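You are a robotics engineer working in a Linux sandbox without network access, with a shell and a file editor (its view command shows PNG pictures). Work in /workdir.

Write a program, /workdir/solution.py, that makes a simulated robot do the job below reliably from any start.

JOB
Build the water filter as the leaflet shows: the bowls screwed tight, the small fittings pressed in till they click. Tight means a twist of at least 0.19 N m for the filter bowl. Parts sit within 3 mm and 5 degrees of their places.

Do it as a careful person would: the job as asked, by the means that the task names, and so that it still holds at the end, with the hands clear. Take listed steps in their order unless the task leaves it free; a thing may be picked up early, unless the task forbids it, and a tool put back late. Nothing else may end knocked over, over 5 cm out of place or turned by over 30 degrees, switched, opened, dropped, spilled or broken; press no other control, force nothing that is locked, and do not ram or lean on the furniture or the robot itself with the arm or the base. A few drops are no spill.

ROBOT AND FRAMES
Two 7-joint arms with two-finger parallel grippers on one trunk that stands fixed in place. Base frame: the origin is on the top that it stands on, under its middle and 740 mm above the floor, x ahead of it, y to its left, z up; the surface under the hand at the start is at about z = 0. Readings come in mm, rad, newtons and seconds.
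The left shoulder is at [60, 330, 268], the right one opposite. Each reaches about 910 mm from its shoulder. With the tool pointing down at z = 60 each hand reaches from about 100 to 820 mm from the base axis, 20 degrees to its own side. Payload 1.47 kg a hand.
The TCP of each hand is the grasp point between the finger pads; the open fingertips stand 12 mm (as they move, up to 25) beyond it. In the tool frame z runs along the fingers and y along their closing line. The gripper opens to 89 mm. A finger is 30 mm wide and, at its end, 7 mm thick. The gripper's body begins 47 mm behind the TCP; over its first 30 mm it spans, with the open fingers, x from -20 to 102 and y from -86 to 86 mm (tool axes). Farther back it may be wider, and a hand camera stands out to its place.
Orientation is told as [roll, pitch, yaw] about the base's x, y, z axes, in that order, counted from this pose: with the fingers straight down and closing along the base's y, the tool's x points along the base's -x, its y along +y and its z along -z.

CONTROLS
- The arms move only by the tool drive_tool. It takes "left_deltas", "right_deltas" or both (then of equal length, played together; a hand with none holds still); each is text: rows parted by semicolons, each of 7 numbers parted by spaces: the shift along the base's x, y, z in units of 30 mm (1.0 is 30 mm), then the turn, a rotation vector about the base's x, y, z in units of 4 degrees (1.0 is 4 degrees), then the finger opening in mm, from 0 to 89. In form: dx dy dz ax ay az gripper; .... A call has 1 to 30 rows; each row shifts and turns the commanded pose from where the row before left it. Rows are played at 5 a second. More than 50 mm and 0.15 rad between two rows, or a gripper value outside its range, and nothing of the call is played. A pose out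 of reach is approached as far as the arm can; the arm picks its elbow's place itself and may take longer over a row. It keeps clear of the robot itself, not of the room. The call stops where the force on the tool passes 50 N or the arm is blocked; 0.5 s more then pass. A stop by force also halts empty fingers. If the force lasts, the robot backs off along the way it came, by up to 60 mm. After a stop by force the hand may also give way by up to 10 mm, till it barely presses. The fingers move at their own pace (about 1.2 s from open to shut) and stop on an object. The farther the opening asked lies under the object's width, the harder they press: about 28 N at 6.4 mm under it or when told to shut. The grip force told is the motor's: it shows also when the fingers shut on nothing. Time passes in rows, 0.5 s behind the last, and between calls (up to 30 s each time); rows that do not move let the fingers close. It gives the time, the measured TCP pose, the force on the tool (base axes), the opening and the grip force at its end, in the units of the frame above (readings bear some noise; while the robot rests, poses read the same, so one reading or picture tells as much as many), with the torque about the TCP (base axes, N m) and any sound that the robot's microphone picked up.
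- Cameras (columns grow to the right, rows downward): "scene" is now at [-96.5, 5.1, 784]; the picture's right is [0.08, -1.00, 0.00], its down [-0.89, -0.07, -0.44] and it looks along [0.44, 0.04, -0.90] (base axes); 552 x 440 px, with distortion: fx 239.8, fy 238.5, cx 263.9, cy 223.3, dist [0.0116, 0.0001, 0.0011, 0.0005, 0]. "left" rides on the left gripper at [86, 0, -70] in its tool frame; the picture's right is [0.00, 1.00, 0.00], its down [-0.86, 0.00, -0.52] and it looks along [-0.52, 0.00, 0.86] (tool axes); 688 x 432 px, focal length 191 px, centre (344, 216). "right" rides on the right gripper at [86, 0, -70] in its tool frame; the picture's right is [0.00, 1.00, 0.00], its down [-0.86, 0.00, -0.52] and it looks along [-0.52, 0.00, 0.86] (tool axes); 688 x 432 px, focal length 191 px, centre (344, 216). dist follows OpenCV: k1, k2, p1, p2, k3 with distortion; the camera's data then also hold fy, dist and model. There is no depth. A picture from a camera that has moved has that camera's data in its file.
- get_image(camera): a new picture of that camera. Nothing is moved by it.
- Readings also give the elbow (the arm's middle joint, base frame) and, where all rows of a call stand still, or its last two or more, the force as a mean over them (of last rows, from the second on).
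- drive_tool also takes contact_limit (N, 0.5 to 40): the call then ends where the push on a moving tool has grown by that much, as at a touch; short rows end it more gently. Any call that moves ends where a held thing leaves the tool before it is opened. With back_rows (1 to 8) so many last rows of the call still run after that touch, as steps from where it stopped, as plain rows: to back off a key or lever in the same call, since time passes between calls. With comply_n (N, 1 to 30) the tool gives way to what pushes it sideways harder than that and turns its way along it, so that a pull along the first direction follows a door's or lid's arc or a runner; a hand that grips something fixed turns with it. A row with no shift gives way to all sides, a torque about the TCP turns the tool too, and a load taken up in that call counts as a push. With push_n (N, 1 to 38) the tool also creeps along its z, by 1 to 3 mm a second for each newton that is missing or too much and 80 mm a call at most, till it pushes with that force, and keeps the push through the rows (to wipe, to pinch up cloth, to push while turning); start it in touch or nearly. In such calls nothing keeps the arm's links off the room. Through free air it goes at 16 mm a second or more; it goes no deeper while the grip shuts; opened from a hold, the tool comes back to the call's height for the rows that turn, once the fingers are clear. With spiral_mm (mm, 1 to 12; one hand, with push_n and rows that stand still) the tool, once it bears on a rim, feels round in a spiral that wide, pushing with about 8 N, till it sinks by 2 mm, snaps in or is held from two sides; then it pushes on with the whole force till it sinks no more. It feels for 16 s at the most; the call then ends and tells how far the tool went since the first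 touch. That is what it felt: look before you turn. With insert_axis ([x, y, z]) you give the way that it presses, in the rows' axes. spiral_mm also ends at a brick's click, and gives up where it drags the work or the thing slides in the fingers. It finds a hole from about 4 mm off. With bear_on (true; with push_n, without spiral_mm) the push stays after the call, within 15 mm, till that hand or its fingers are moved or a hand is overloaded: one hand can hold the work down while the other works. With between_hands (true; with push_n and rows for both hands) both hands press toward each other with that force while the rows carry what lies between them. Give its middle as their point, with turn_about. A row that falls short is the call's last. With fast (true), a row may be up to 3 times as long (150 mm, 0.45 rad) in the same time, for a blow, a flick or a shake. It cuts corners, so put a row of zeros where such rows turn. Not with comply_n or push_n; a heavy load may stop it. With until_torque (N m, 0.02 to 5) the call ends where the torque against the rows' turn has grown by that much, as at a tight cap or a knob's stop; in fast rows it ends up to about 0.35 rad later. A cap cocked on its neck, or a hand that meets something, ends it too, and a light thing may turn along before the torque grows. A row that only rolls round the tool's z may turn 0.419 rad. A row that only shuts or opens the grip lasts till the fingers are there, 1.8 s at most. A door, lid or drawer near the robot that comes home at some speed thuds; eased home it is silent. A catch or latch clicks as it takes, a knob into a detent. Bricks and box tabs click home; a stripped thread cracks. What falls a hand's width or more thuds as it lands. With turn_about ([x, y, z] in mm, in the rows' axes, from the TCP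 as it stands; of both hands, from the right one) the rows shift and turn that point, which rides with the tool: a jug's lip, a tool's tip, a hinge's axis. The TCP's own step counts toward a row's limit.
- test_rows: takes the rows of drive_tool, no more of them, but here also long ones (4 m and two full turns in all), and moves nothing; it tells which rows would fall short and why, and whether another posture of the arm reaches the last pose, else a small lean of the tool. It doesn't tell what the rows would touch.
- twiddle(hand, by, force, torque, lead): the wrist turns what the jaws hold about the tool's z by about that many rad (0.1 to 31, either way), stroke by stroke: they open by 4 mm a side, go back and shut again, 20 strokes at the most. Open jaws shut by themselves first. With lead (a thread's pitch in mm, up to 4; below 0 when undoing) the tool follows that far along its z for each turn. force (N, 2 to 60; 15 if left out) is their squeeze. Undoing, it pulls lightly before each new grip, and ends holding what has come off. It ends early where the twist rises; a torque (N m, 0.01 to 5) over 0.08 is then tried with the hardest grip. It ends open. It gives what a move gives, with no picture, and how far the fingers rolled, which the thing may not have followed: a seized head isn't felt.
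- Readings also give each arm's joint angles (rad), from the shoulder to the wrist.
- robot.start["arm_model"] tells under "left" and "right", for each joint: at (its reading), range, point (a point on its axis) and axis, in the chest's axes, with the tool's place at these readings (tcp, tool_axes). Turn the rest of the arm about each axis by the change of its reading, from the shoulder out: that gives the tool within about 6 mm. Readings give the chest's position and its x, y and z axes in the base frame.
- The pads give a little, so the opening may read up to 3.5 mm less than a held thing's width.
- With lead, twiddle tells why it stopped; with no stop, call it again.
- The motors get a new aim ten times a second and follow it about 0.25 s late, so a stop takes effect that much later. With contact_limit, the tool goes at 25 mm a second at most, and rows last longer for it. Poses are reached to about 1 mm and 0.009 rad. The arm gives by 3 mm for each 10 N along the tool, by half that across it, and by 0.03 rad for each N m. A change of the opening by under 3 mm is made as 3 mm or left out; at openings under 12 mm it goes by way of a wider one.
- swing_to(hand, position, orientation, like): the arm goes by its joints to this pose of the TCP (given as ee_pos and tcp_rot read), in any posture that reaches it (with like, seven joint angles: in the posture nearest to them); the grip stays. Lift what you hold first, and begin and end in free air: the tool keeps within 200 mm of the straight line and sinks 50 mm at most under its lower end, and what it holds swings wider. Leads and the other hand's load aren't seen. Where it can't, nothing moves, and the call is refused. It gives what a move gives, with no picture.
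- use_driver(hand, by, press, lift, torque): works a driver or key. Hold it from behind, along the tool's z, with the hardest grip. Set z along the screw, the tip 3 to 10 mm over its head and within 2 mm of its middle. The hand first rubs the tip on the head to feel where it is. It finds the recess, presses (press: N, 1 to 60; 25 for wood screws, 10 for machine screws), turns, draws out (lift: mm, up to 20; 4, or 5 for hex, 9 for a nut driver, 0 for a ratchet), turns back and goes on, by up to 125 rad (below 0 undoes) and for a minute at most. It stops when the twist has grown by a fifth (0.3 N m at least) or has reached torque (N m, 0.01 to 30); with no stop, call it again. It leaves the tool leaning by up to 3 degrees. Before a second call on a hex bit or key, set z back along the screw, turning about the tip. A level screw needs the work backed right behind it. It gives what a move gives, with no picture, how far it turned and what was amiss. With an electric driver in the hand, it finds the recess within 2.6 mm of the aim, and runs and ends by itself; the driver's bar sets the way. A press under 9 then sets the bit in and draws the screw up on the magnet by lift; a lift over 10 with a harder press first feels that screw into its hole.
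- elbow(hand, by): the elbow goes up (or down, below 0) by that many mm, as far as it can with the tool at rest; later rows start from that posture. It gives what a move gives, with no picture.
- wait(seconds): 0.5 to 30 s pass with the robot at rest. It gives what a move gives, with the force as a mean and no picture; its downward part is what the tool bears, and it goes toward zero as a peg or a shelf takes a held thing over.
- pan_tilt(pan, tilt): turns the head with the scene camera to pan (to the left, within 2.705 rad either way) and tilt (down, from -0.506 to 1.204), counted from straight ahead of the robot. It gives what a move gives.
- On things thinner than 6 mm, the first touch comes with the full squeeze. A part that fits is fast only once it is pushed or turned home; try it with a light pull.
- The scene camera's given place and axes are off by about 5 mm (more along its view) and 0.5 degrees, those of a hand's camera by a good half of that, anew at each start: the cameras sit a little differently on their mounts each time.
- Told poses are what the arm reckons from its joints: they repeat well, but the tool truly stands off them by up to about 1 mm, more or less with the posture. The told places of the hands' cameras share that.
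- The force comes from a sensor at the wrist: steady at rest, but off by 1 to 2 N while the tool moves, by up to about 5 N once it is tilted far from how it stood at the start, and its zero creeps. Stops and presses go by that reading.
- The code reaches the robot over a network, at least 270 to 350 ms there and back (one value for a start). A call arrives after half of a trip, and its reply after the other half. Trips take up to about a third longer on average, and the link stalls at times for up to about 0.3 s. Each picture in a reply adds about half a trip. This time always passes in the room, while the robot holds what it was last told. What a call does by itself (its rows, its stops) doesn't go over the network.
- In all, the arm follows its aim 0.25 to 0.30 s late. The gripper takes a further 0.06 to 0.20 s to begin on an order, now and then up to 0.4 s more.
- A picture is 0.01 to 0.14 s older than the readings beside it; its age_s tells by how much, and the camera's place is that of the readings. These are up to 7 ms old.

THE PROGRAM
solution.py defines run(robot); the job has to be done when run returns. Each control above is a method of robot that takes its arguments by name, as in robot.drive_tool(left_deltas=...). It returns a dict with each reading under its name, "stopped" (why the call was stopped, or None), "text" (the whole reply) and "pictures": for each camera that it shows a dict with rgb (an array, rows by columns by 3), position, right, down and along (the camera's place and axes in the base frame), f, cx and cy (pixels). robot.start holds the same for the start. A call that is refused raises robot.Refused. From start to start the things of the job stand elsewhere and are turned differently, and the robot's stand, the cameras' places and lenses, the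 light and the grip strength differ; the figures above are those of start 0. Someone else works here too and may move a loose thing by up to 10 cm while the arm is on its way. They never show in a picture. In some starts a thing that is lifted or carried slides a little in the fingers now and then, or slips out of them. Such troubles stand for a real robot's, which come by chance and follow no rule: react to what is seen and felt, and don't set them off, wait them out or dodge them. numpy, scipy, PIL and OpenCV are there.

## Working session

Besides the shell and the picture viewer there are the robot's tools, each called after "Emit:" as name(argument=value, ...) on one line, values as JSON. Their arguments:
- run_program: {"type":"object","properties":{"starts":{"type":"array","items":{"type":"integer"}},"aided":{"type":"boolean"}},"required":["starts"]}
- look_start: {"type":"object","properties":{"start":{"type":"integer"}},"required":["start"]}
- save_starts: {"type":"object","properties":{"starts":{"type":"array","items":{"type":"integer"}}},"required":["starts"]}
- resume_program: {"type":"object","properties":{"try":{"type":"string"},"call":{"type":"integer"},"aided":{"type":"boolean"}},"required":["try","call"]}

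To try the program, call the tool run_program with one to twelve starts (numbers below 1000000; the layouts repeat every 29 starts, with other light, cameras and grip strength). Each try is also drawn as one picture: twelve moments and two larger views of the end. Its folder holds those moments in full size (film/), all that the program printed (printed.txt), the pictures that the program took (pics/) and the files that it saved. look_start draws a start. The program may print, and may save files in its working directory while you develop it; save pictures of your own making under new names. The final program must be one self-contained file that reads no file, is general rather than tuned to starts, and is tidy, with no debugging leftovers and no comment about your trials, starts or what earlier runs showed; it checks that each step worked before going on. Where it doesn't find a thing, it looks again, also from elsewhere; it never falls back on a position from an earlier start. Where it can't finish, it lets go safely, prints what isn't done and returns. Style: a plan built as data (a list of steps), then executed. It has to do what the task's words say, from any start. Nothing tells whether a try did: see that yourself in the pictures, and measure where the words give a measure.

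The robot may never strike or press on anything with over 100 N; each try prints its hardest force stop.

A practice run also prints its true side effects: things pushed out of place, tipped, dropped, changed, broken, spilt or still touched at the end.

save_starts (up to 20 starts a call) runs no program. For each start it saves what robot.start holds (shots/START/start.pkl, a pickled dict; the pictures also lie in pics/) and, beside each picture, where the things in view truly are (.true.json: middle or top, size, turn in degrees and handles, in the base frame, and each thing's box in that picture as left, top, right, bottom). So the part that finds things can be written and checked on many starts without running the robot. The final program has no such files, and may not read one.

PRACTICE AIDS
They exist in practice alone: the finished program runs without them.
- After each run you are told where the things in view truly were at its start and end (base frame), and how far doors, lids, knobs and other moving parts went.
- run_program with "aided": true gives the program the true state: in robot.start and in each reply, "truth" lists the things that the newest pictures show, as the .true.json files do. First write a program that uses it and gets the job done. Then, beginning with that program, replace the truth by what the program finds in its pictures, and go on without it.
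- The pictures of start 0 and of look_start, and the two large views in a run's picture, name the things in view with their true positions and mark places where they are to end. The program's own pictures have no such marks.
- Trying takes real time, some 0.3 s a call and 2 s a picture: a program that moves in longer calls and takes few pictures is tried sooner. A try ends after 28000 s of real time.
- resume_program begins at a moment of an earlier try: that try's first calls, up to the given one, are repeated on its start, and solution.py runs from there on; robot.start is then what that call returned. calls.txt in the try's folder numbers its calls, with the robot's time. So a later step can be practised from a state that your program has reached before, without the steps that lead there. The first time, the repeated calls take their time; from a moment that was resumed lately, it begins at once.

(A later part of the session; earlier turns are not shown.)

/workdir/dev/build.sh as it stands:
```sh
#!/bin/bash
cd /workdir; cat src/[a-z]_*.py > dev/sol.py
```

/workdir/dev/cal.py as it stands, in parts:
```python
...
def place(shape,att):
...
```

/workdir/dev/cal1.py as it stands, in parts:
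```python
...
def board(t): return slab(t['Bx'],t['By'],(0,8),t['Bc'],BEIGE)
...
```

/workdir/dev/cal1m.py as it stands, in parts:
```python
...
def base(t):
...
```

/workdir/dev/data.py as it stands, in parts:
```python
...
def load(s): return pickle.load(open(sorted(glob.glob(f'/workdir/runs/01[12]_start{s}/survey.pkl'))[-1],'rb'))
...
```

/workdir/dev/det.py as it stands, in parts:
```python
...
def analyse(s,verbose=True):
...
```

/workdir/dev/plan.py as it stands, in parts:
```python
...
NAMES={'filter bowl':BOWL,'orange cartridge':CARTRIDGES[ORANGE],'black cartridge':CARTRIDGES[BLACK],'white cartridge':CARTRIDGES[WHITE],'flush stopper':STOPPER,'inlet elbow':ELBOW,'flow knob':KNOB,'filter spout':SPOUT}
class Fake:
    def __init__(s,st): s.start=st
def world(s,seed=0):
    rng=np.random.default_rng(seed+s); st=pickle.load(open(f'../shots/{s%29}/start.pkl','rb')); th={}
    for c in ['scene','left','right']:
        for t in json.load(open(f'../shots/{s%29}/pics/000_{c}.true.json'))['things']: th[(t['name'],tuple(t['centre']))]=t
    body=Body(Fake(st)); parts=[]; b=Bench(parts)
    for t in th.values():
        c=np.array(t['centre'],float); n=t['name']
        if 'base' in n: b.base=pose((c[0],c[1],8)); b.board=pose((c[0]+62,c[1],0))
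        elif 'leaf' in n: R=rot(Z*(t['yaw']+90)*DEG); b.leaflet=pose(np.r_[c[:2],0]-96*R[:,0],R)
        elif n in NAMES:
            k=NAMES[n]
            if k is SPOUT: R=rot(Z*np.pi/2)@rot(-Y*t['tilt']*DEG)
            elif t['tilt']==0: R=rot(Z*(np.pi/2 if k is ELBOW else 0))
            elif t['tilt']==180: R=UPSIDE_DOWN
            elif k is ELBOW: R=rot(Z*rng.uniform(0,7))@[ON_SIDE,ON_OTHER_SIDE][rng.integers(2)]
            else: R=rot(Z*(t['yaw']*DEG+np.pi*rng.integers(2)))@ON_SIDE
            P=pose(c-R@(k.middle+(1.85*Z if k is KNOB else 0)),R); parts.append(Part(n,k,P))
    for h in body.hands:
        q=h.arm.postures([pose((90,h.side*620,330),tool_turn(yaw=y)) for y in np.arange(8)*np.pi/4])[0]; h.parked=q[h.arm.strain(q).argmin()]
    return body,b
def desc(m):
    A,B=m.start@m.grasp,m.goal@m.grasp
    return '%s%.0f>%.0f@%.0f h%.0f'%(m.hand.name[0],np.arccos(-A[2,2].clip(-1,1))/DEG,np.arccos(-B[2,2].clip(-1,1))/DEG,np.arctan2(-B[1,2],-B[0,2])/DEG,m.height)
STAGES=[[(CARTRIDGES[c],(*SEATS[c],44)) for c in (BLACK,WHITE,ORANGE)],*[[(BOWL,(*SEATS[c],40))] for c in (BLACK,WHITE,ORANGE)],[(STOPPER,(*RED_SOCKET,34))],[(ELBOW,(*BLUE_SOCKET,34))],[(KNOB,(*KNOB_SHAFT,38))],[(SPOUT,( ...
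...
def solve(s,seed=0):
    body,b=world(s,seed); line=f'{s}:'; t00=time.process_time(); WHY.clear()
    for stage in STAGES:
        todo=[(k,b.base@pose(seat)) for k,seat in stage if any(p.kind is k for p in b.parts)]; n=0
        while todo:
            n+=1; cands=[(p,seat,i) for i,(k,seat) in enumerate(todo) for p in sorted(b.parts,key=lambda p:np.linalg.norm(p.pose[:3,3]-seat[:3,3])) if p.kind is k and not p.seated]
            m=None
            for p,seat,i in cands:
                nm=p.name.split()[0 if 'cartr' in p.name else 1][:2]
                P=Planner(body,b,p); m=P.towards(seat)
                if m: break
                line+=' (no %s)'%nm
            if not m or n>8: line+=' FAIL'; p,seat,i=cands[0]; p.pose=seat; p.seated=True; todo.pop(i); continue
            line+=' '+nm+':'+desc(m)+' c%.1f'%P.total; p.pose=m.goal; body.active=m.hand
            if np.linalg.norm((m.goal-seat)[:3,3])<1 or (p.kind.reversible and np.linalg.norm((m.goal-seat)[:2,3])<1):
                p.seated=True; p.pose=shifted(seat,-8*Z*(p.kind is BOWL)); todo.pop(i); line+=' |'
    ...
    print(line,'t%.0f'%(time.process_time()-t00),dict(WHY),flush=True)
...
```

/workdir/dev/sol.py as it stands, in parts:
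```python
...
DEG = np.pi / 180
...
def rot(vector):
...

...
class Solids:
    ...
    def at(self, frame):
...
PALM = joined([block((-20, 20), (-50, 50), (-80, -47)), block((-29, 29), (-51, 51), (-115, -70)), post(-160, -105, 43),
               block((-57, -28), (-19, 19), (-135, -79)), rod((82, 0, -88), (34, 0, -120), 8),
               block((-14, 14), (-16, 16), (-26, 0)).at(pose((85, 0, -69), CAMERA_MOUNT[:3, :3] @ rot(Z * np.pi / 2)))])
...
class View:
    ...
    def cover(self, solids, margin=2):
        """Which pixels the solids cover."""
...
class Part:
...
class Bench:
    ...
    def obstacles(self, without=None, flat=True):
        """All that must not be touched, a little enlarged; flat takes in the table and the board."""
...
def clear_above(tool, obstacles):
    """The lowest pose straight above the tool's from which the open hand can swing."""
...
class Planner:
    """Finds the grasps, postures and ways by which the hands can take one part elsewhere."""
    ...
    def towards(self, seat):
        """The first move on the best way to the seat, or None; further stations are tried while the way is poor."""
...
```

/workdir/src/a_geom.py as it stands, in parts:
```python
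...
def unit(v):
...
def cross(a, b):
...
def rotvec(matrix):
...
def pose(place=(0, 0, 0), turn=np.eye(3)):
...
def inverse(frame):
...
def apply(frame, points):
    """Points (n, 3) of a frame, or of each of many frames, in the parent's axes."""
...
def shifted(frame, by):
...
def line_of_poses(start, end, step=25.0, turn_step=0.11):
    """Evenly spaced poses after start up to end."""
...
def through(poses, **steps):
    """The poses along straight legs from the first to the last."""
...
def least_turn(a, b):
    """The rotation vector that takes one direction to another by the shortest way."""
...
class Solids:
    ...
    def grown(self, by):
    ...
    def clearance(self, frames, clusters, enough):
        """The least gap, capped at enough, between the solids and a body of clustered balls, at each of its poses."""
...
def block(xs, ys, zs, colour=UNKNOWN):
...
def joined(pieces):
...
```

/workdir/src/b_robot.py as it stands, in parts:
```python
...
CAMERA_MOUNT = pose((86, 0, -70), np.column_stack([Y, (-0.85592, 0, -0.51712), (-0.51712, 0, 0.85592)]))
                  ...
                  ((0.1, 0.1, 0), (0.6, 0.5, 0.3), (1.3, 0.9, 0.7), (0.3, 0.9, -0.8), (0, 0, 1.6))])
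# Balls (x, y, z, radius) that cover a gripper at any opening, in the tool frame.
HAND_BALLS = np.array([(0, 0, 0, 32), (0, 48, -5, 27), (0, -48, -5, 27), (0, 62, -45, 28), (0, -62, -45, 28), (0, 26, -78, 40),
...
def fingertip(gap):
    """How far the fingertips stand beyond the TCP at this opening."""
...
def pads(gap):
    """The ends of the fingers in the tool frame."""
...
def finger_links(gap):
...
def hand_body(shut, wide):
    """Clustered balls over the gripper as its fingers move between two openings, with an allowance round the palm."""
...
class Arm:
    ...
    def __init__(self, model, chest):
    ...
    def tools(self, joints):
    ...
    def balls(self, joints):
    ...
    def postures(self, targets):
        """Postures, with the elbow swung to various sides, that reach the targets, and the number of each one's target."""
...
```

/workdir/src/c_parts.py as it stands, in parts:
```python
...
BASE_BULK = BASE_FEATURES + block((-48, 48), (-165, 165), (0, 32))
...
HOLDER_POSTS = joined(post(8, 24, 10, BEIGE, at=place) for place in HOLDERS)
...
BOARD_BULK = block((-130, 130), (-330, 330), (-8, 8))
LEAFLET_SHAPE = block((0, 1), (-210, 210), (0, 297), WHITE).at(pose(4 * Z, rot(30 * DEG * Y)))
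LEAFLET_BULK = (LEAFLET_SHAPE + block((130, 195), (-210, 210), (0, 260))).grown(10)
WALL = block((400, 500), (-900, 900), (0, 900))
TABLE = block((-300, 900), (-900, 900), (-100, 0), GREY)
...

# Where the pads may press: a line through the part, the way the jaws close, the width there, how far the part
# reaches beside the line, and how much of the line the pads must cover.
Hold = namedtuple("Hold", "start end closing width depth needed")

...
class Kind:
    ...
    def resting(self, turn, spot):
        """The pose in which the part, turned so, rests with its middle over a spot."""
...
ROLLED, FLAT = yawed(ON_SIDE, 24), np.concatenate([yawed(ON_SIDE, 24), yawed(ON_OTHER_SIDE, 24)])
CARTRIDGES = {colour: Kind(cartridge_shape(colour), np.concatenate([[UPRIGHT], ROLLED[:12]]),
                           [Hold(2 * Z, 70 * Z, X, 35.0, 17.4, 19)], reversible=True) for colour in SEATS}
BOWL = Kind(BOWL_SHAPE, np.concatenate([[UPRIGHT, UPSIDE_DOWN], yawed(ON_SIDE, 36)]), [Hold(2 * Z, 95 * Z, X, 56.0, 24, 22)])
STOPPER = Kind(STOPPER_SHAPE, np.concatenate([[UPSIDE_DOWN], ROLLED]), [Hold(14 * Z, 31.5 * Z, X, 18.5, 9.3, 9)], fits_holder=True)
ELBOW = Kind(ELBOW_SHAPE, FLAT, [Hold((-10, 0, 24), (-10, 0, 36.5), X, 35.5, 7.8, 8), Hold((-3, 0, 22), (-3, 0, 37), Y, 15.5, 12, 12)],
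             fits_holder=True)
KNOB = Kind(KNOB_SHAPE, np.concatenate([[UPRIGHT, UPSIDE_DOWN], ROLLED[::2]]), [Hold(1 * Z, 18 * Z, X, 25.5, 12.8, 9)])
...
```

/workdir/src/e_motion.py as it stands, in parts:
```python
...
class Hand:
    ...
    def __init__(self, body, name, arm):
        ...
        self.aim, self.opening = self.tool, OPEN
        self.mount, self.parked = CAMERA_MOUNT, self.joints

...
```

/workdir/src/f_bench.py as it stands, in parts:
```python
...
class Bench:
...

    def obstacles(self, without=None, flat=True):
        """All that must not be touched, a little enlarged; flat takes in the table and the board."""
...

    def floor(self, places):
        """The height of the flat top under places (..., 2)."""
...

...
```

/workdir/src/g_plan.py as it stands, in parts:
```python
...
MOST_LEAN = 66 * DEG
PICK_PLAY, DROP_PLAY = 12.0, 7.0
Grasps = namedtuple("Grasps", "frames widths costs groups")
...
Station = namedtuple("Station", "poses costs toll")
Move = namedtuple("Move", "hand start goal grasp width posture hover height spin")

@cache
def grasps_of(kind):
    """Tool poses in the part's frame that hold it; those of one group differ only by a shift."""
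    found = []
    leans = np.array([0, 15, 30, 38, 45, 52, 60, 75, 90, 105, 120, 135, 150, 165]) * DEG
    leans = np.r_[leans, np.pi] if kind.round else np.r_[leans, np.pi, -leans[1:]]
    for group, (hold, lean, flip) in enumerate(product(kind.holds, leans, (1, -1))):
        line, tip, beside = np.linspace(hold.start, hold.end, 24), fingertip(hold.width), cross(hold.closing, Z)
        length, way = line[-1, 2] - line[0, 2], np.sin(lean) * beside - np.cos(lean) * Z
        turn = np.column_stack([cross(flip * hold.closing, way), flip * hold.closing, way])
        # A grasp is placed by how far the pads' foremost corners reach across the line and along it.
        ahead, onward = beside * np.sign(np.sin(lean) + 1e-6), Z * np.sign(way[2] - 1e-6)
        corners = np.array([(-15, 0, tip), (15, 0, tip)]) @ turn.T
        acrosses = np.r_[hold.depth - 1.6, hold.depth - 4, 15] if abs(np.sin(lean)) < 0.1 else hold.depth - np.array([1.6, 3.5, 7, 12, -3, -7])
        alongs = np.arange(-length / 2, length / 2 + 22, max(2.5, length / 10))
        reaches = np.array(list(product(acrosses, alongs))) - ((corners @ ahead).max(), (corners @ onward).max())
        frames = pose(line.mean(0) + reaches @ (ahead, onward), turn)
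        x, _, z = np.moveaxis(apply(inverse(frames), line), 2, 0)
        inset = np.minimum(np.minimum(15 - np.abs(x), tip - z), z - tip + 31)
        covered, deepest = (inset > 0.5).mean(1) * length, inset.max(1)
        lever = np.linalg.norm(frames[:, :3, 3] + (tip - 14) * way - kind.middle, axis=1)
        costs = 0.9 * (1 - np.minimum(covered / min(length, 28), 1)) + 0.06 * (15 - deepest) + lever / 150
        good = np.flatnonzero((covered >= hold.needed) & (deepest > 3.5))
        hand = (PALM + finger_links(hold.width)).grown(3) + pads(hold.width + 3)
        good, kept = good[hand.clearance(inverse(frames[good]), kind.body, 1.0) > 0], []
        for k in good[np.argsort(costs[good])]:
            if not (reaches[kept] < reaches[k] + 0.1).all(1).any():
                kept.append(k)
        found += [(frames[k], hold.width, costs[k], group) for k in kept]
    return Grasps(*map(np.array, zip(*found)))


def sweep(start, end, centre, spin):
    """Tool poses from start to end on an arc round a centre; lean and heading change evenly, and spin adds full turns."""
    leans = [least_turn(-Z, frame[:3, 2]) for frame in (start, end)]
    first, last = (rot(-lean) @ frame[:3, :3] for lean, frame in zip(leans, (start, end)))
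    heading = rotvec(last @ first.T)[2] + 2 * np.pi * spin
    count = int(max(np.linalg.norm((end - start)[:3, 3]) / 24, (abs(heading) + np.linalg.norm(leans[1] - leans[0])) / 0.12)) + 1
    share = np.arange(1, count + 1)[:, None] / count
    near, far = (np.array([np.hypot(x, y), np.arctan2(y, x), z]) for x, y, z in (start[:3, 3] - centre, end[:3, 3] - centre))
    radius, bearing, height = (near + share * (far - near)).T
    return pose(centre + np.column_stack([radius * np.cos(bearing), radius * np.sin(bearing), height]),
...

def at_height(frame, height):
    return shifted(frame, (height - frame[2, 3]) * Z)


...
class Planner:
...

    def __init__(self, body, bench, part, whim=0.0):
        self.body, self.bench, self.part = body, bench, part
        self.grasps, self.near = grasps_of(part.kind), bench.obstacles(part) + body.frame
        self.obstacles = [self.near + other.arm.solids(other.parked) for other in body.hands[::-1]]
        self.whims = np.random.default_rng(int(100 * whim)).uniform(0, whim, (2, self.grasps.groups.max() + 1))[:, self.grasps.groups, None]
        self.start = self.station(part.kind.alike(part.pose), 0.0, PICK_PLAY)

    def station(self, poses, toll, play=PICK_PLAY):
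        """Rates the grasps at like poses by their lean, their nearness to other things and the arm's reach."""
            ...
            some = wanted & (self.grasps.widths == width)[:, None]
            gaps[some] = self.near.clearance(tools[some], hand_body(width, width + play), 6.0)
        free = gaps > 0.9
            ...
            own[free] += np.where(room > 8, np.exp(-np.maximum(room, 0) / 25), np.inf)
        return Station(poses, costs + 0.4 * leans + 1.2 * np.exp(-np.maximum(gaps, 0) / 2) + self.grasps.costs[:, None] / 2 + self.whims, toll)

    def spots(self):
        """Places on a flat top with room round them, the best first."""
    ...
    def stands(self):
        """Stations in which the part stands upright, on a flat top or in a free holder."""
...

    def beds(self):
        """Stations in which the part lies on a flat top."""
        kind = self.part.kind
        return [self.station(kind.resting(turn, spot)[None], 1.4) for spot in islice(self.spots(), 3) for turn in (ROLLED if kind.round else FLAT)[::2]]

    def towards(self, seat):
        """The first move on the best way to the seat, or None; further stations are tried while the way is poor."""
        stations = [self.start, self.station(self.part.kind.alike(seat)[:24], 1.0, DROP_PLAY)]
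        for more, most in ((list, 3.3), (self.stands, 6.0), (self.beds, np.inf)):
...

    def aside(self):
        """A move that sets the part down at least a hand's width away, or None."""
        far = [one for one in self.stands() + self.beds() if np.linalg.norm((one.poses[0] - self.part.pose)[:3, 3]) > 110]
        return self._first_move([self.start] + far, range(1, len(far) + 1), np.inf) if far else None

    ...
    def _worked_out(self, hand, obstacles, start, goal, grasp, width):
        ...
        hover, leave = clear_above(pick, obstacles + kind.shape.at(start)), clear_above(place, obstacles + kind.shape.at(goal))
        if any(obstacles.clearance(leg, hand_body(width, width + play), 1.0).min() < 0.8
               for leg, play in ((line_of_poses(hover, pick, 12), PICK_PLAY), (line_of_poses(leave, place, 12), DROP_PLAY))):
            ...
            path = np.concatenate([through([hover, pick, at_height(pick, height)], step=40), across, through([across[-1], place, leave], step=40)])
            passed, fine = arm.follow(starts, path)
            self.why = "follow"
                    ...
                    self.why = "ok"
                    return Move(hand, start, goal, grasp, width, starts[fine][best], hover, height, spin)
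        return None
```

```bash
cd /workdir/dev; export OMP_NUM_THREADS=1 OPENBLAS_NUM_THREADS=1; cat > t14.py <<'E'
from plan import *
import plan
def upto(s,n):
    body,b=world(s)
    for stage in STAGES[:n]:
        for k,seat in stage:
            ps=[p for p in b.parts if p.kind is k and not p.seated]
            if ps: ps[0].pose=b.base@pose(seat if k is not BOWL else (*seat[:2],32)); ps[0].seated=True
    return body,b
def spy(self,hand,obstacles,start,goal,grasp,width):
    m=plan._w(self,hand,obstacles,start,goal,grasp,width); pick,place=start@grasp,goal@grasp; extra=''
    if self.why=='vertical':
        for nm,T,play,pp in(('pick',pick,PICK_PLAY,start),('place',place,DROP_PLAY,goal)):
            leg=line_of_poses(clear_above(T,obstacles+self.part.kind.shape.at(pp)),T,12); c=[obstacles[k:k+1].clearance(leg,hand_body(width,width+play),1.).min() for k in range(len(obstacles))]
            if min(c)<.8: k=np.argmin(c); extra+=f' {nm} {obstacles.frames[k,:3,3].round()} {obstacles.halves[k]} {min(c):.1f} z{leg[0,2,3]:.0f}'
    print(self.why,desc(Move(hand,start,goal,grasp,width,0,0,0,0)),pick[:3,3].round(),place[:3,3].round(),extra); return m
Planner._worked_out=spy
s,n,i=map(int,sys.argv[1:4]); body,b=upto(s,n); k,seat=STAGES[n][i]; p=[p for p in b.parts if p.kind is k and not p.seated][0]
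P=Planner(body,b,p); print(p.pose.round(2),np.isfinite(P.start.costs).any(2).sum(1)); P.towards(b.base@pose(seat))
E
python t14.py 9 5 0 | head -24; python t14.py 4 5 0 | head -12;  python t14.py 1 0 2 | head -16
```

```text
[[ -0.42  -0.     0.91 175.53]
 [  0.91  -0.     0.42 227.49]
 [  0.     1.     0.    15.94]
 [  0.     0.     0.     1.  ]] [0 0]
[[  0.85  -0.    -0.52 470.02]
 [  0.52   0.     0.85 307.03]
 [  0.    -1.     0.    13.06]
 [  0.     0.     0.     1.  ]] [0 0]
[[  -0.98   -0.      0.17  163.83]
 [   0.17   -0.      0.98 -385.57]
 [   0.      1.      0.     17.  ]
 [   0.      0.      0.      1.  ]] [ 23 122]
follow r60>30@75 h0 [ 166. -371.   28.] [249. -36. 110.] 
vertical l38>52@-75 h0 [ 174. -330.   32.] [250. -61. 108.]  pick [ 130. -322.  268.] [58.  58.  49.3] -2.1 z80
vertical l38>52@-60 h0 [ 174. -330.   32.] [253. -60. 108.]  pick [ 130. -322.  268.] [58.  58.  49.3] -1.7 z80
vertical l45>45@15 h0 [ 173. -336.   31.] [260. -43. 102.]  pick [ 130. -322.  268.] [58.  58.  49.3] -4.8 z79
follow r52>38@75 h0 [ 166. -371.   30.] [249. -34. 110.] 
follow r60>30@90 h0 [ 166. -371.   28.] [246. -36. 110.] 
vertical l38>52@15 h0 [ 174. -330.   32.] [260. -43. 108.]  pick [ 130. -322.  268.] [58.  58.  49.3] -2.1 z80
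vertical l38>52@-75 h0 [ 174. -330.   32.] [250. -61. 108.]  pick [ 130. -322.  268.] [58.  58.  49.3] -1.7 z80
vertical l45>45@30 h0 [ 173. -336.   31.] [258. -40. 102.]  pick [ 130. -322.  268.] [58.  58.  49.3] -4.8 z79
follow r45>45@75 h0 [ 165. -377.   31.] [250. -33. 116.] 
follow r52>38@90 h0 [ 166. -371.   30.] [246. -34. 110.] 
follow r60>30@60 h0 [ 166. -371.   28.] [252. -37. 110.] Exception ignored on flushing sys.stdout:
BrokenPipeError: [Errno 32] Broken pipe
```

```bash
cd /workdir; python - <<'E'
s=open('src/g_plan.py').read()
a=s.index('@cache\ndef grasps_of'); b=s.index('def at_height')
s=s[:a]+'''@cache
def grasps_of(kind):
    """Tool poses in the part's frame that hold it; those of one group differ only by a shift."""
    found = []
    leans = np.array([0, 15, 30, 38, 45, 52, 60, 75, 90, 105, 120, 135, 150, 165]) * DEG
    leans = np.r_[leans, np.pi] if kind.round else np.r_[leans, np.pi, -leans[1:]]
    for group, (hold, lean, flip) in enumerate(product(kind.holds, leans, (1, -1))):
        line, tip = np.linspace(hold.start, hold.end, 24), fingertip(hold.width)
        length, axis = np.linalg.norm(line[-1] - line[0]), unit(line[-1] - line[0])
        beside = cross(hold.closing, axis)
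        way = np.sin(lean) * beside - np.cos(lean) * axis
        turn = np.column_stack([cross(flip * hold.closing, way), flip * hold.closing, way])
        # A grasp is placed by how far the pads' foremost corners reach across the line and along it.
        ahead, onward = beside * np.sign(np.sin(lean) + 1e-6), axis * np.sign(way @ axis - 1e-6)
        corners = np.array([(-15, 0, tip), (15, 0, tip)]) @ turn.T
        acrosses = np.r_[hold.depth - 1.6, hold.depth - 4, 15] if abs(np.sin(lean)) < 0.1 else hold.depth - np.array([1.6, 3.2, 5, 8, 12, -3, -7])
        alongs = np.arange(-length / 2, length / 2 + 22, max(2.5, length / 10))
        reaches = np.array(list(product(acrosses, alongs))) - ((corners @ ahead).max(), (corners @ onward).max())
        frames = pose(line.mean(0) + reaches @ (ahead, onward), turn)
        x, _, z = np.moveaxis(apply(inverse(frames), line), 2, 0)
        inset = np.minimum(np.minimum(15 - np.abs(x), tip - z), z - tip + 31)
        covered, deepest = (inset > 0.5).mean(1) * length, inset.max(1)
        lever = np.linalg.norm(frames[:, :3, 3] + (tip - 14) * way - kind.middle, axis=1)
        costs = 0.9 * (1 - np.minimum(covered / min(length, 28), 1)) + 0.03 * (15 - deepest) + 3 * np.exp(-deepest / 2.5) + lever / 150
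        good = np.flatnonzero((covered >= hold.needed) & (deepest > 2.5))
        hand = (PALM + finger_links(hold.width)).grown(3) + pads(hold.width + 3)
        good, kept = good[hand.clearance(inverse(frames[good]), kind.body, 1.0) > 0], []
        for k in good[np.argsort(costs[good])]:
            if not (reaches[kept] < reaches[k] + 0.1).all(1).any():
                kept.append(k)
        found += [(frames[k], hold.width, costs[k] + hold.toll, group) for k in kept]
    return Grasps(*map(np.array, zip(*found)))


def sweep(start, end, centre, spin, behind):
    """Tool poses from start to end at the start's height, while lean and heading change evenly; spin adds full turns.

    The point that far behind the TCP goes on an arc round the centre.
    """
    leans = [least_turn(-Z, frame[:3, 2]) for frame in (start, end)]
    first, last = (rot(-lean) @ frame[:3, :3] for lean, frame in zip(leans, (start, end)))
    heading, share = rotvec(last @ first.T)[2] + 2 * np.pi * spin, np.linspace(0, 1, 241)[:, None]
    turns = rot(leans[0] + share * (leans[1] - leans[0])) @ rot(share * heading * Z) @ first
    near, far = (np.log(complex(*(frame[:2, 3] - behind * frame[:2, 2] - centre[:2]))) for frame in (start, end))
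    arc = np.exp(near + share * (far - near))
    places = np.hstack([centre[:2] + np.hstack([arc.real, arc.imag]) + behind * turns[:, :2, 2], start[2, 3] + 0 * share])
    pace = np.maximum(np.linalg.norm(np.diff(places, axis=0), axis=1) / 25, (abs(heading) + np.linalg.norm(leans[1] - leans[0])) / 240 / 0.115)
    marks = np.linspace(0, pace.sum(), int(pace.sum()) + 2)[1:]
    return pose(places, turns)[np.minimum(np.searchsorted(np.cumsum(pace), marks) + 1, 240)]


'''+s[b:]
s=s.replace('PICK_PLAY, DROP_PLAY = 12.0, 7.0','PLAY = 7.0')
s=s.replace('0.0, PICK_PLAY)','0.0)').replace(', play=PICK_PLAY','').replace('hand_body(width, width + play), 6.0)','hand_body(width, width + PLAY), 8.0)').replace('1.0, DROP_PLAY)','1.0)')
s=s.replace('costs + 0.4 * leans + 1.2 * np.exp(-np.maximum(gaps, 0) / 2)','costs + 0.3 * leans + 0.2 * leans ** 2 + 1.2 * np.exp(-np.maximum(gaps, 0) / 2.5)')
s=s.replace('posture hover height spin','posture hover across leave')
a=s.index('        if any(obstacles.clearance(leg'); b=s.index('            passed, fine = arm.follow')
s=s[:a]+'''        legs = np.concatenate([line_of_poses(hover, pick, 12), line_of_poses(leave, place, 12)])
        if obstacles.clearance(legs, hand_body(width, width + PLAY), 1.0).min() < 0.8:
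            self.why = "vertical"
            return None
        starts = arm.postures([hover])[0]
        heading = rotvec(sweep(pick, place, arm.foot, 0, 0)[0, :3, :3] @ pick[:3, :3].T)[2]
        self.why = "carry"
        for spin, behind in product((0, -np.sign(heading)), (0, 270)):
            level = sweep(pick, place, arm.foot, spin, behind)
            for lift in max(place[2, 3] - pick[2, 3] + 15, 0) + np.arange(30, 200, 15):
                across = shifted(np.concatenate([[pick], level]), lift * Z)
                if (obstacles.clearance(across @ inverse(grasp), kind.body, 17.0).min() > 16
                        and obstacles.clearance(across, hand_body(width, width), 11.0).min() > 10):
                    break
            else:
                continue
            path = np.concatenate([through([hover, pick, across[0]], step=40), across[1:], through([across[-1], place, leave], step=40)])
'''+s[b:]
s=s.replace('hover, height, spin)','hover, across, leave)')
open('src/g_plan.py','w').write(s)
s=open('src/c_parts.py').read()
s=s.replace('''# Where the pads may press: a line through the part, the way the jaws close, the width there, how far the part
# reaches beside the line, and how much of the line the pads must cover.
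Hold = namedtuple("Hold", "start end closing width depth needed")''','''# Where the pads may press: a line through the part, the way the jaws close, the width there, how far the part
# reaches beside the line, how much of the line the pads must cover, and how unwelcome the hold is.
Hold = namedtuple("Hold", "start end closing width depth needed toll", defaults=[0.0])''')
s=s.replace('''Hold((-3, 0, 22), (-3, 0, 37), Y, 15.5, 12, 12)],
             fits_holder=True)''','''Hold((-3, 0, 22), (-3, 0, 37), Y, 15.5, 12, 12),
                                 Hold((-4, 0, 20), (4, 0, 20), Z, 39.0, 7.8, 7, 0.4), Hold((0, 0, 14), (0, 0, 21), X, 15.5, 7.8, 4, 0.6),
                                 Hold((-23, 0, 30.2), (-10, 0, 30.2), Z, 15.5, 7.8, 8, 0.6)], fits_holder=True)''')
open('src/c_parts.py','w').write(s)
s=open('dev/plan.py').read()
s=s.replace("m.height)","m.across[0,2,3])")
s=s.replace("    for h in body.hands:\n","    if seed==0 and s in SEEN:\n        b.base,b.board,b.leaflet,pp=SEEN[s]; parts[:]=[Part(n,NAMES[n],P) for n,P in pp]\n    for h in body.hands:\n")
s=s.replace("class Fake","SEEN=pickle.load(open('seen.pkl','rb'))\nclass Fake")
open('dev/plan.py','w').write(s)
E
bash dev/build.sh; cd dev; export OMP_NUM_THREADS=1 OPENBLAS_NUM_THREADS=1; cat > t15.py <<'E'
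from det import *
out={}
for s in map(int,sys.argv[2:]):
    b,v=analyse(s); out[s]=(b.base,b.board,b.leaflet,[(p.name,p.pose) for p in b.parts])
pickle.dump(out,open(sys.argv[1],'wb'))
E
(python t15.py /tmp/a.pkl 0 1 3 4 6 7 9 > /tmp/a.txt 2>&1 &  python t15.py /tmp/b.pkl 12 13 18 19 21 22 > /tmp/b.txt 2>&1; wait); python -c "
import pickle
pickle.dump({**pickle.load(open('/tmp/a.pkl','rb')),**pickle.load(open('/tmp/b.pkl','rb'))},open('seen.pkl','wb'))"; grep -o '!![^|]*\|MISSING[^|]*' /tmp/a.txt /tmp/b.txt; (timeout 280 python plan.py 0 3 6 9 13 19 22 > /tmp/a.txt 2>&1 &  timeout 280 python plan.py 1 4 7 12 18 21 > /tmp/b.txt 2>&1; wait); cat /tmp/a.txt /tmp/b.txt
```

```text
/tmp/a.txt:!!spo 0.9,0.3,-3.1 t1 71/63/59/38/36/36 t 15.1
/tmp/a.txt:!!sto -0.2,2.6,-3.1 t3 94/90/50/53/47/65 
/tmp/a.txt:!!spo 1.0,-0.0,-3.7 t1 74/61/53/36/35/32 t 15.6
/tmp/a.txt:!!bow 0.7,-0.8,-3.4 t0 86/48/73/87/36/36 
/tmp/a.txt:!!spo 0.2,0.4,-3.3 t0 64/40/47/29/28/29 t 15.8
/tmp/a.txt:!!elb -2.3,-2.0,-0.2 t1 76/52/40/43/27/34 
/tmp/a.txt:!!spo -1.0,-0.1,-3.5 t2 62/59/47/26/38/40 t 16.3
/tmp/b.txt:!!sto 0.8,0.6,-3.2 t2 92/50/94/54/56/91 
/tmp/b.txt:!!spo -0.2,5.1,-1.0 t3 57/52/44/38/31/15 t 14.9
/tmp/b.txt:!!ora -0.4,-0.1,-3.3 t1 91/91/56/91/28/30 
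/tmp/b.txt:!!elb -0.5,-0.1,-0.8 t6 84/54/54/51/65/54 
0: bl:l14>15@-45 h145 c1.5 | wh:l29>60@45 h196 c2.7 | or:l30>60@-90 h136 c2.7 | bo:l33>60@-0 h205 c2.5 | bo:r15>15@-0 h249 c1.6 | bo:r38>52@-45 h221 c1.9 | st:l14>15@-180 h191 c7.4 BED(366,-109); st:l52>38@30 h196 c3.9 | el:l16>15@-150 h188 c11.3 BED(316,-112); el:r60>30@-90 h187 c6.5 UP(368,411); el:l30>30@-0 h159 c2.6 | kn:l0>0@-88 h195 c1.8 | sp:l3>0@-88 h199 c1.5 | t17 {'ok': 17, 'carry': 1, 'follow': 3}
3: bl:l38>52@-120 h159 c3.2 | wh:l38>52@-15 h198 c2.3 | or:l0>0@136 h156 c1.4 | bo:l33>60@0 h206 c2.5 | bo:l30>60@45 h206 c2.1 | bo:r41>60@-45 h206 c2.1 | st:l18>15@60 h86 c7.9 BED(386,295); st:l52>38@30 h151 c3.8 | el:l31>30@-60 h84 c11.6 BED(382,291); el:l60>30@-45 h96 c6.6 UP(368,411); el:l30>30@-0 h160 c2.6 | kn:l1>0@136 h195 c2.2 | sp:l3>0@136 h200 c1.5 | t14 {'armgap': 2, 'ok': 17, 'carry': 1}
6: bl:r38>38@-15 h141 c2.0 | wh:r45>45@-15 h214 c2.7 | or:r60>30@75 h161 c3.2 | bo:l30>60@-0 h206 c2.1 | bo:l33>60@45 h216 c2.5 | bo:r49>45@-30 h208 c2.0 | st:l20>15@-180 h206 c7.9 BED(366,-154); st:l45>45@30 h194 c4.0 | (no el) FAIL kn:l2>0@-89 h133 c2.2 | sp:l1>0@-89 h201 c1.5 | t10 {'carry': 4, 'vertical': 19, 'ok': 11, 'follow': 2}
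9: bl:r30>30@-0 h140 c1.6 | wh:r14>15@44 h191 c1.9 | or:r30>30@-0 h140 c1.8 | bo:l0>0@60 h94 c3.6 BED(479,367); bo:l0>0@-85 h232 c1.4 | bo:l30>60@30 h206 c2.0 | bo:l33>60@-30 h206 c2.7 | st:l32>30@60 h85 c8.2 BED(341,85); st:l52>38@30 h182 c4.0 | el:l38>52@-75 h93 c7.0 UP(317,260); el:l30>30@-0 h160 c2.6 | kn:l50>52@-30 h197 c3.1 | sp:l13>15@-1 h200 c1.7 | t22 {'carry': 39, 'ok': 17, 'vertical': 22, 'follow': 1}
13: bl:l38>38@-0 h141 c2.1 | wh:l60>30@-0 h178 c2.9 | or:l15>15@30 h146 c1.5 | bo:l29>60@-0 h206 c2.0 | bo:l33>60@45 h206 c2.5 | bo:l29>60@-45 h206 c2.0 | st:l50>38@30 h152 c3.9 | el:l19>52@-75 h90 c7.1 UP(367,360); el:l30>30@-0 h160 c2.6 | kn:r1>0@-69 h196 c2.2 | sp:r1>0@-69 h200 c1.5 | t11 {'vertical': 16, 'follow': 6, 'ok': 12, 'armgap': 3}
19: bl:l0>0@-99 h156 c1.3 | wh:r61>30@-165 h207 c2.7 | (no or) FAIL bo:l52>38@-60 h217 c2.1 | bo:r40>52@15 h207 c2.4 | bo:r42>52@-45 h207 c2.0 | (no st) FAIL el:l3>0@120 h187 c10.1 BED(331,-202); el:r60>30@-60 h203 c6.5 UP(368,310); el:l30>30@-0 h160 c2.6 | kn:l2>0@-99 h195 c2.0 | sp:l3>0@-99 h200 c1.5 | t17 {'ok': 13, 'carry': 10, 'follow': 1}
22: bl:r0>0@-71 h157 c1.4 | wh:l30>60@60 h197 c2.9 | or:l30>30@45 h154 c1.7 | bo:r29>60@-0 h206 c2.1 | bo:r29>60@45 h206 c2.0 | bo:r38>52@-15 h235 c2.4 | st:l51>38@30 h152 c4.1 | el:l31>30@-0 h160 c3.0 | kn:r57>60@-30 h181 c4.3 | sp:l14>15@-0 h201 c1.7 | t10 {'ok': 10, 'follow': 2, 'carry': 16, 'vertical': 9}
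1: bl:r30>30@-0 h141 c1.7 | wh:l15>15@-45 h191 c1.5 | (no or) FAIL bo:l29>60@-0 h206 c2.1 | bo:l15>15@-60 h250 c1.4 | bo:r62>38@-30 h227 c2.3 | st:l52>38@30 h152 c4.1 | el:r62>30@-60 h97 c6.9 UP(248,320); el:l45>45@-0 h164 c2.7 | kn:l1>0@-101 h196 c1.9 | sp:l1>0@-101 h200 c1.5 | t25 {'vertical': 89, 'carry': 11, 'ok': 12, 'follow': 31, 'armgap': 11}
4: bl:l38>38@-0 h140 c2.0 | wh:l53>38@30 h193 c2.6 | or:l30>30@-30 h140 c1.6 | bo:l33>60@-0 h206 c2.3 | bo:r33>60@-0 h206 c2.5 | bo:l37>52@-60 h207 c2.0 | st:l58>38@30 h152 c4.6 | el:l7>15@120 h189 c10.6 BED(331,-202); el:r60>30@-75 h201 c6.6 UP(368,309); el:l30>30@-0 h160 c2.6 | kn:l2>0@-107 h195 c1.8 | sp:l4>0@-107 h200 c1.5 | t15 {'vertical': 39, 'carry': 7, 'armgap': 1, 'ok': 15, 'follow': 1}
7: bl:l15>15@-0 h176 c1.6 | wh:l31>60@-15 h182 c2.5 | or:l37>52@-75 h138 c2.4 | bo:l15>15@-0 h235 c1.6 | bo:r0>0@-103 h247 c1.5 | bo:r43>60@-45 h206 c2.2 | st:l2>0@0 h203 c7.4 BED(366,-154); st:l45>45@30 h194 c4.0 | el:r35>52@-75 h93 c6.8 UP(367,360); el:l30>30@-0 h160 c2.6 | kn:l1>0@-103 h195 c2.1 | sp:l2>0@-103 h200 c1.5 | t12 {'ok': 14, 'follow': 9}
12: bl:r0>0@-110 h156 c1.4 | wh:r38>38@30 h200 c1.9 | or:r15>15@60 h175 c1.5 | bo:l0>0@-110 h231 c1.4 | bo:l30>60@30 h205 c2.0 | bo:r60>30@60 h236 c2.1 | st:l54>38@30 h151 c4.3 | el:l52>38@-90 h126 c7.1 UP(318,260); el:l30>30@-0 h159 c2.6 | kn:l51>52@-30 h195 c3.0 | sp:l12>15@-0 h200 c1.6 | t18 {'ok': 12, 'carry': 30, 'vertical': 24, 'armgap': 1, 'follow': 2}
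18: bl:r0>0@-162 h157 c1.3 | wh:r16>15@30 h191 c1.5 | or:r59>30@30 h154 c3.1 | bo:r15>0@-120 h203 c4.0 BED(430,-542); bo:r30>60@-0 h206 c2.0 | bo:r29>60@-0 h221 c2.0 | bo:r38>52@-45 h207 c2.0 | (no st) FAIL el:l65>30@-45 h97 c6.7 UP(367,310); el:l30>30@0 h160 c2.6 | kn:l1>0@-162 h196 c2.0 | sp:l3>0@-162 h201 c1.5 | t11 {'ok': 13}
21: bl:r30>30@-30 h141 c1.6 | wh:r30>60@45 h197 c2.5 | or:r15>15@45 h176 c1.5 | bo:r45>45@-0 h208 c2.0 | bo:r15>15@30 h250 c1.6 | bo:r47>52@-30 h207 c2.5 | (no st) FAIL el:r36>60@-60 h88 c8.5 UP(317,260); el:l30>30@-0 h160 c2.7 | kn:l50>52@-30 h195 c3.3 | sp:l12>15@-0 h201 c1.6 | t17 {'ok': 13, 'armgap': 1, 'carry': 29, 'vertical': 16}
```

```bash
cd /workdir/dev; export OMP_NUM_THREADS=1 OPENBLAS_NUM_THREADS=1; cat > t16.py <<'E'
from plan import *
body,b=world(1)
for q in [(-2.6,-0.15,1.1,1.3,0.1,1.4,0),(-2.7,-0.15,1.1,1.05,0.15,1.05,0),(-2.7,-0.3,1.1,1.2,0.25,1.3,0)]:
  for h in body.hands:
    q=np.array([q]).reshape(1,7); T=h.arm.tools(q)[0]; print(T[:3,3],T[:3,2],h.arm.balls(q)[0][[1,2,7]].round().tolist(),h.arm.clearance(q,body.frame,True))
print(body.hands[1].parked, body.hands[0].parked)
E
python t16.py; sed -i 's/Move(hand,start,goal,grasp,width,0,0,0,0)/Move(hand,start,goal,grasp,width,0,0,np.zeros((1,4,4)),0)/; s/PICK_PLAY/PLAY/; s/DROP_PLAY/PLAY/' t14.py; python t14.py 18 4 0 | head; python t14.py 19 4 0 | head;  python t14.py 6 5 0 | head -20
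```

```text
[157.16 840.69 567.98] [ 0.01  0.49 -0.87] [[96.0, 390.0, 268.0], [108.0, 395.0, 319.0], [116.0, 358.0, 559.0]] [58.]
[ 157.91 -840.39  568.1 ] [ 0.01 -0.49 -0.87] [[96.0, -390.0, 268.0], [108.0, -394.0, 319.0], [116.0, -358.0, 559.0]] [58.]
[135.91 860.72 770.58] [ 0.04  0.89 -0.45] [[90.0, 393.0, 268.0], [101.0, 399.0, 319.0], [113.0, 364.0, 559.0]] [58.]
[ 136.64 -860.37  770.71] [ 0.04 -0.89 -0.45] [[90.0, -393.0, 268.0], [101.0, -399.0, 319.0], [113.0, -364.0, 559.0]] [58.]
[197.28 833.98 655.57] [ 0.02  0.69 -0.72] [[90.0, 393.0, 268.0], [108.0, 396.0, 318.0], [152.0, 345.0, 551.0]] [58.]
[ 198.02 -833.62  655.7 ] [ 0.02 -0.69 -0.72] [[90.0, -393.0, 268.0], [108.0, -396.0, 318.0], [152.0, -345.0, 551.0]] [58.]
[-1.46 -0.64 -0.01  2.31 -0.01  1.47  0.11] [-1.45 -0.64 -0.01  2.31 -0.01  1.47  0.11]
[[  1.     0.03   0.03 348.99]
 [  0.03  -1.     0.04 382.17]
 [  0.03  -0.04  -1.    31.13]
 [  0.     0.     0.     1.  ]] [27  6]
[[  0.51   0.03   0.86 355.1 ]
 [  0.86  -0.03  -0.51 352.83]
 [  0.01   1.    -0.04  15.35]
 [  0.     0.     0.     1.  ]] [0 0]
[[ -0.97  -0.02   0.23 443.26]
 [ -0.23   0.02  -0.97 339.27]
 [  0.01  -1.    -0.02   8.47]
 [  0.     0.     0.     1.  ]] [0 0]
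```

```bash
cd /workdir; python - <<'E'
s=open('src/g_plan.py').read()
s=s.replace('np.array([1.6, 3.2, 5, 8, 12, -3, -7])','np.array([1.6, 3.2, 5, 7, 9.3, 12, -3, -7])')
s=s.replace('''        covered, deepest = (inset > 0.5).mean(1) * length, inset.max(1)
''','''        deepest = inset.max(1)
        covered = (inset > np.minimum(deepest - 1, 0.5)[:, None]).mean(1) * length
''').replace('(deepest > 2.5)','(deepest > -2)')
s=s.replace('''    def __init__(self, body, bench, part, whim=0.0):
        self.body, self.bench, self.part = body, bench, part
        self.grasps, self.near = grasps_of(part.kind), bench.obstacles(part) + body.frame''','''    def __init__(self, body, bench, part, whim=0.0, margin=1.0):
        self.body, self.bench, self.part, self.play = body, bench, part, 4 + 3 * margin
        self.grasps, self.near = grasps_of(part.kind), bench.obstacles(part, margin) + body.frame''')
s=s.replace('width + PLAY','width + self.play').replace('PLAY = 7.0\n','')
s=s.replace('''    def beds(self):
        """Stations in which the part lies on a flat top."""
        kind = self.part.kind
        return [self.station(kind.resting(turn, spot)[None], 1.4) for spot in islice(self.spots(), 3) for turn in (ROLLED if kind.round else FLAT)[::2]]
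''','''    def beds(self, slant=0.0):
        """Stations in which the part lies on a flat top, or is let fall flat from a slant."""
        kind = self.part.kind
        turns = (ROLLED if kind.round else FLAT)[::2] @ rot(slant * X)
        return [self.station(kind.resting(turn, spot)[None], 1.4 + 2 * slant) for spot in islice(self.spots(), 3) for turn in turns]
''')
s=s.replace('for one in self.stands() + self.beds() if','for one in self.stands() + self.beds() + self.beds(30 * DEG) if')
open('src/g_plan.py','w').write(s)
s=open('src/c_parts.py').read()
s=s.replace('[Hold(2 * Z, 70 * Z, X, 35.0, 17.4, 19)], reversible=True)','[Hold(2 * Z, 70 * Z, X, 35.0, 17.4, 19), Hold((-16, 0, 36), (16, 0, 36), Z, 72.5, 17.4, 19, 1.0)],\n                           reversible=True)')
s=s.replace('[Hold(14 * Z, 31.5 * Z, X, 18.5, 9.3, 9)], fits_holder=True)','[Hold(14 * Z, 31.5 * Z, X, 18.5, 9.3, 9), Hold(1 * Z, 13 * Z, X, 9.0, 9.3, 7, 0.8),\n                                                                      Hold((-4, 0, 16.4), (4, 0, 16.4), Z, 31.0, 9.3, 7, 0.8)], fits_holder=True)')
s=s.replace('LEAFLET_BULK = (LEAFLET_SHAPE + block((130, 195), (-210, 210), (0, 260))).grown(10)','LEAFLET_BULK = LEAFLET_SHAPE + block((130, 195), (-210, 210), (0, 260))')
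open('src/c_parts.py','w').write(s)
s=open('src/f_bench.py').read()
a=s.index('    def obstacles'); b=s.index('    def floor(')
s=s[:a]+'''    def obstacles(self, without=None, margin=1.0, flat=True):
        """All that must not be touched, loose things enlarged by a margin; flat takes in the table and the board."""
        things = [(HOLDER_POSTS.grown(margin), self.board), (BASE_BULK, self.base), (LEAFLET_BULK.grown(1 + 9 * margin), self.leaflet), (WALL, self.board)]
        things += [(TABLE, np.eye(4)), (BOARD_BULK, self.board)] * flat
        things += [(part.kind.shape.grown(margin * (1 if part.seated else 3)), part.pose) for part in self.parts if part is not without]
        return joined(shape.at(place) for shape, place in things if place is not None)

'''+s[b:]
open('src/f_bench.py','w').write(s)
s=open('src/b_robot.py').read()
s=s.replace('# Balls (x, y, z, radius) that cover a gripper','# The hand out to the side and the shoulder\'s bulge turned away from the work.\nPARKED = np.array([-2.7, -0.15, 1.1, 2.25, 0.15, 1.95, 0])\n# Balls (x, y, z, radius) that cover a gripper')
open('src/b_robot.py','w').write(s)
s=open('src/e_motion.py').read()
s=s.replace('self.mount, self.parked = CAMERA_MOUNT, self.joints','self.mount, self.parked = CAMERA_MOUNT, PARKED')
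open('src/e_motion.py','w').write(s)
s=open('dev/plan.py').read()
a=s.index("    for h in body.hands:\n"); b=s.index("    return body,b")
s=s[:a]+s[b:]
s=s.replace("""            if not m or n>8""","""            if not m:
                for p,seat,i in cands:
                    nm='!'+p.name.split()[0 if 'cartr' in p.name else 1][:2]
                    P=Planner(body,b,p,0,0.); m=P.towards(seat) or P.aside()
                    if m: break
            if not m or n>8""")
open('dev/plan.py','w').write(s)
E
bash dev/build.sh; cd dev; export OMP_NUM_THREADS=1 OPENBLAS_NUM_THREADS=1; python -c "
from plan import *
body,b=world(1)
for h in body.hands: print(h.arm.tools(PARKED[None])[0],h.arm.clearance(PARKED[None],body.frame,True))
t=time.time(); print({n:len(grasps_of(k).frames) for n,k in NAMES.items()},time.time()-t)"; (timeout 280 python plan.py 6 19 21 9 > /tmp/a.txt 2>&1 &  timeout 280 python plan.py 1 18 28 22 > /tmp/b.txt 2>&1; wait); cat /tmp/a.txt /tmp/b.txt
```

```text
[[ -0.07   0.99   0.09  86.83]
 [  0.55   0.12  -0.83 525.49]
 [ -0.83  -0.01  -0.55 229.63]
 [  0.     0.     0.     1.  ]] [47.57]
[[  -0.07   -0.99    0.09   87.31]
 [  -0.55    0.12    0.83 -525.33]
 [  -0.83    0.01   -0.55  229.62]
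 [   0.      0.      0.      1.  ]] [47.65]
{'filter bowl': 488, 'orange cartridge': 1244, 'black cartridge': 1244, 'white cartridge': 1244, 'flush stopper': 1298, 'inlet elbow': 3586, 'flow knob': 914, 'filter spout': 1127} 2.7188479900360107
6: bl:r15>15@-30 h146 c1.5 | wh:r45>45@-165 h207 c2.7 | or:r60>30@75 h161 c3.2 | bo:l30>60@-0 h206 c2.1 | bo:l30>60@45 h197 c2.4 | bo:r49>45@-30 h208 c2.0 | st:l2>0@0 h231 c7.5 BED(366,-154); st:l52>38@30 h197 c3.9 | el:l2>0@120 h192 c15.5 BED(331,-157); el:r60>30@-75 h202 c6.6 UP(366,359); el:l30>30@-0 h160 c2.6 | kn:l2>0@-89 h133 c2.2 | sp:l1>0@-89 h201 c1.5 | t18 {'ok': 17, 'follow': 3, 'vertical': 3}
19: bl:l0>0@-99 h156 c1.3 | wh:l31>60@45 h197 c2.5 | (no or) !or:r45>45@120 h166 c3.1 | bo:l52>38@-120 h217 c2.1 | bo:r30>60@165 h206 c2.3 | bo:r42>52@-45 h207 c2.0 | st:l2>0@120 h203 c7.9 BED(326,-200); st:r60>30@-180 h199 c3.7 | el:l3>0@120 h187 c10.1 BED(331,-202); el:r60>30@-60 h203 c6.5 UP(368,310); el:l30>30@-0 h160 c2.6 | kn:l2>0@-99 h195 c1.9 | sp:l3>0@-99 h200 c1.5 | t16 {'ok': 17}
21: bl:r0>0@-123 h157 c1.4 | wh:r30>60@45 h197 c2.5 | or:r15>15@45 h176 c1.5 | bo:r45>45@-0 h208 c2.0 | bo:r15>15@30 h250 c1.6 | bo:r47>52@-30 h207 c2.5 | st:l29>60@90 h73 c8.6 BED(334,386); st:r52>38@30 h152 c3.9 | el:r36>60@-60 h88 c8.5 UP(317,260); el:l30>30@-0 h160 c2.7 | kn:l2>0@-123 h196 c1.8 | sp:l3>0@-123 h200 c1.5 | t11 {'ok': 16, 'follow': 1, 'armgap': 1}
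9: bl:r0>0@-85 h157 c1.4 | wh:l16>15@-45 h191 c1.5 | or:l15>15@14 h146 c1.5 | bo:r33>60@15 h197 c2.4 | bo:r15>15@29 h250 c1.6 | bo:l29>60@-30 h206 c2.0 | st:r17>15@120 h84 c6.9 BED(358,85); st:r52>38@30 h167 c3.8 | el:r38>52@-75 h93 c7.0 UP(317,260); el:l30>30@-0 h160 c2.6 | kn:l2>0@-85 h195 c1.9 | sp:l2>0@-85 h200 c1.5 | t13 {'ok': 14, 'vertical': 2}
1: bl:r0>0@-101 h157 c1.3 | wh:l15>15@-45 h191 c1.5 | or:l52>38@-105 h154 c2.6 | bo:l29>60@-0 h206 c2.1 | bo:l15>15@-60 h250 c1.4 | bo:r62>38@-30 h227 c2.3 | st:r45>45@-180 h119 c4.1 | el:r62>30@-150 h97 c6.8 UP(368,310); el:r30>30@-0 h160 c2.6 | kn:l1>0@-101 h196 c1.8 | sp:l1>0@-101 h200 c1.5 | t12 {'ok': 12, 'follow': 1}
18: bl:r0>0@-162 h157 c1.3 | wh:r16>15@30 h191 c1.5 | or:r59>30@120 h154 c2.9 | bo:r15>0@-120 h203 c4.0 BED(430,-542); bo:r30>60@-0 h206 c2.0 | bo:r29>60@-0 h221 c2.0 | bo:r38>52@-45 h207 c2.0 | st:l28>60@120 h73 c8.8 BED(326,429); st:l45>45@30 h149 c4.1 | el:l65>30@-45 h97 c6.7 UP(367,310); el:l30>30@0 h160 c2.6 | kn:l1>0@-162 h196 c2.0 | sp:l3>0@-162 h201 c1.5 | t11 {'ok': 16, 'follow': 1}
28: bl:l0>0@-180 h157 c1.4 | wh:l15>15@-45 h192 c1.5 | or:l0>0@-180 h157 c1.4 | bo:l33>60@0 h197 c2.4 | bo:r0>0@-180 h248 c1.4 | bo:l0>0@-180 h233 c1.4 | st:l30>60@120 h73 c8.9 BED(326,429); st:l45>45@30 h149 c4.1 | el:r15>15@90 h189 c10.9 BED(340,-194); el:r60>30@-60 h203 c6.9 UP(368,310); el:l30>30@-0 h161 c2.6 | kn:l0>0@-180 h196 c1.8 | sp:l4>0@-180 h201 c1.5 | t15 {'ok': 18, 'vertical': 2}
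22: bl:r0>0@-71 h157 c1.3 | wh:r30>60@150 h197 c2.9 | or:l15>15@45 h146 c1.5 | bo:r29>60@-0 h206 c2.1 | bo:r29>60@45 h206 c2.0 | bo:l40>52@-30 h198 c2.3 | st:l51>38@30 h152 c4.1 | el:l31>30@-0 h160 c3.0 | kn:l11>15@-90 h181 c2.1 | sp:l2>0@-71 h201 c1.5 | t5 {'ok': 10, 'carry': 4}
```

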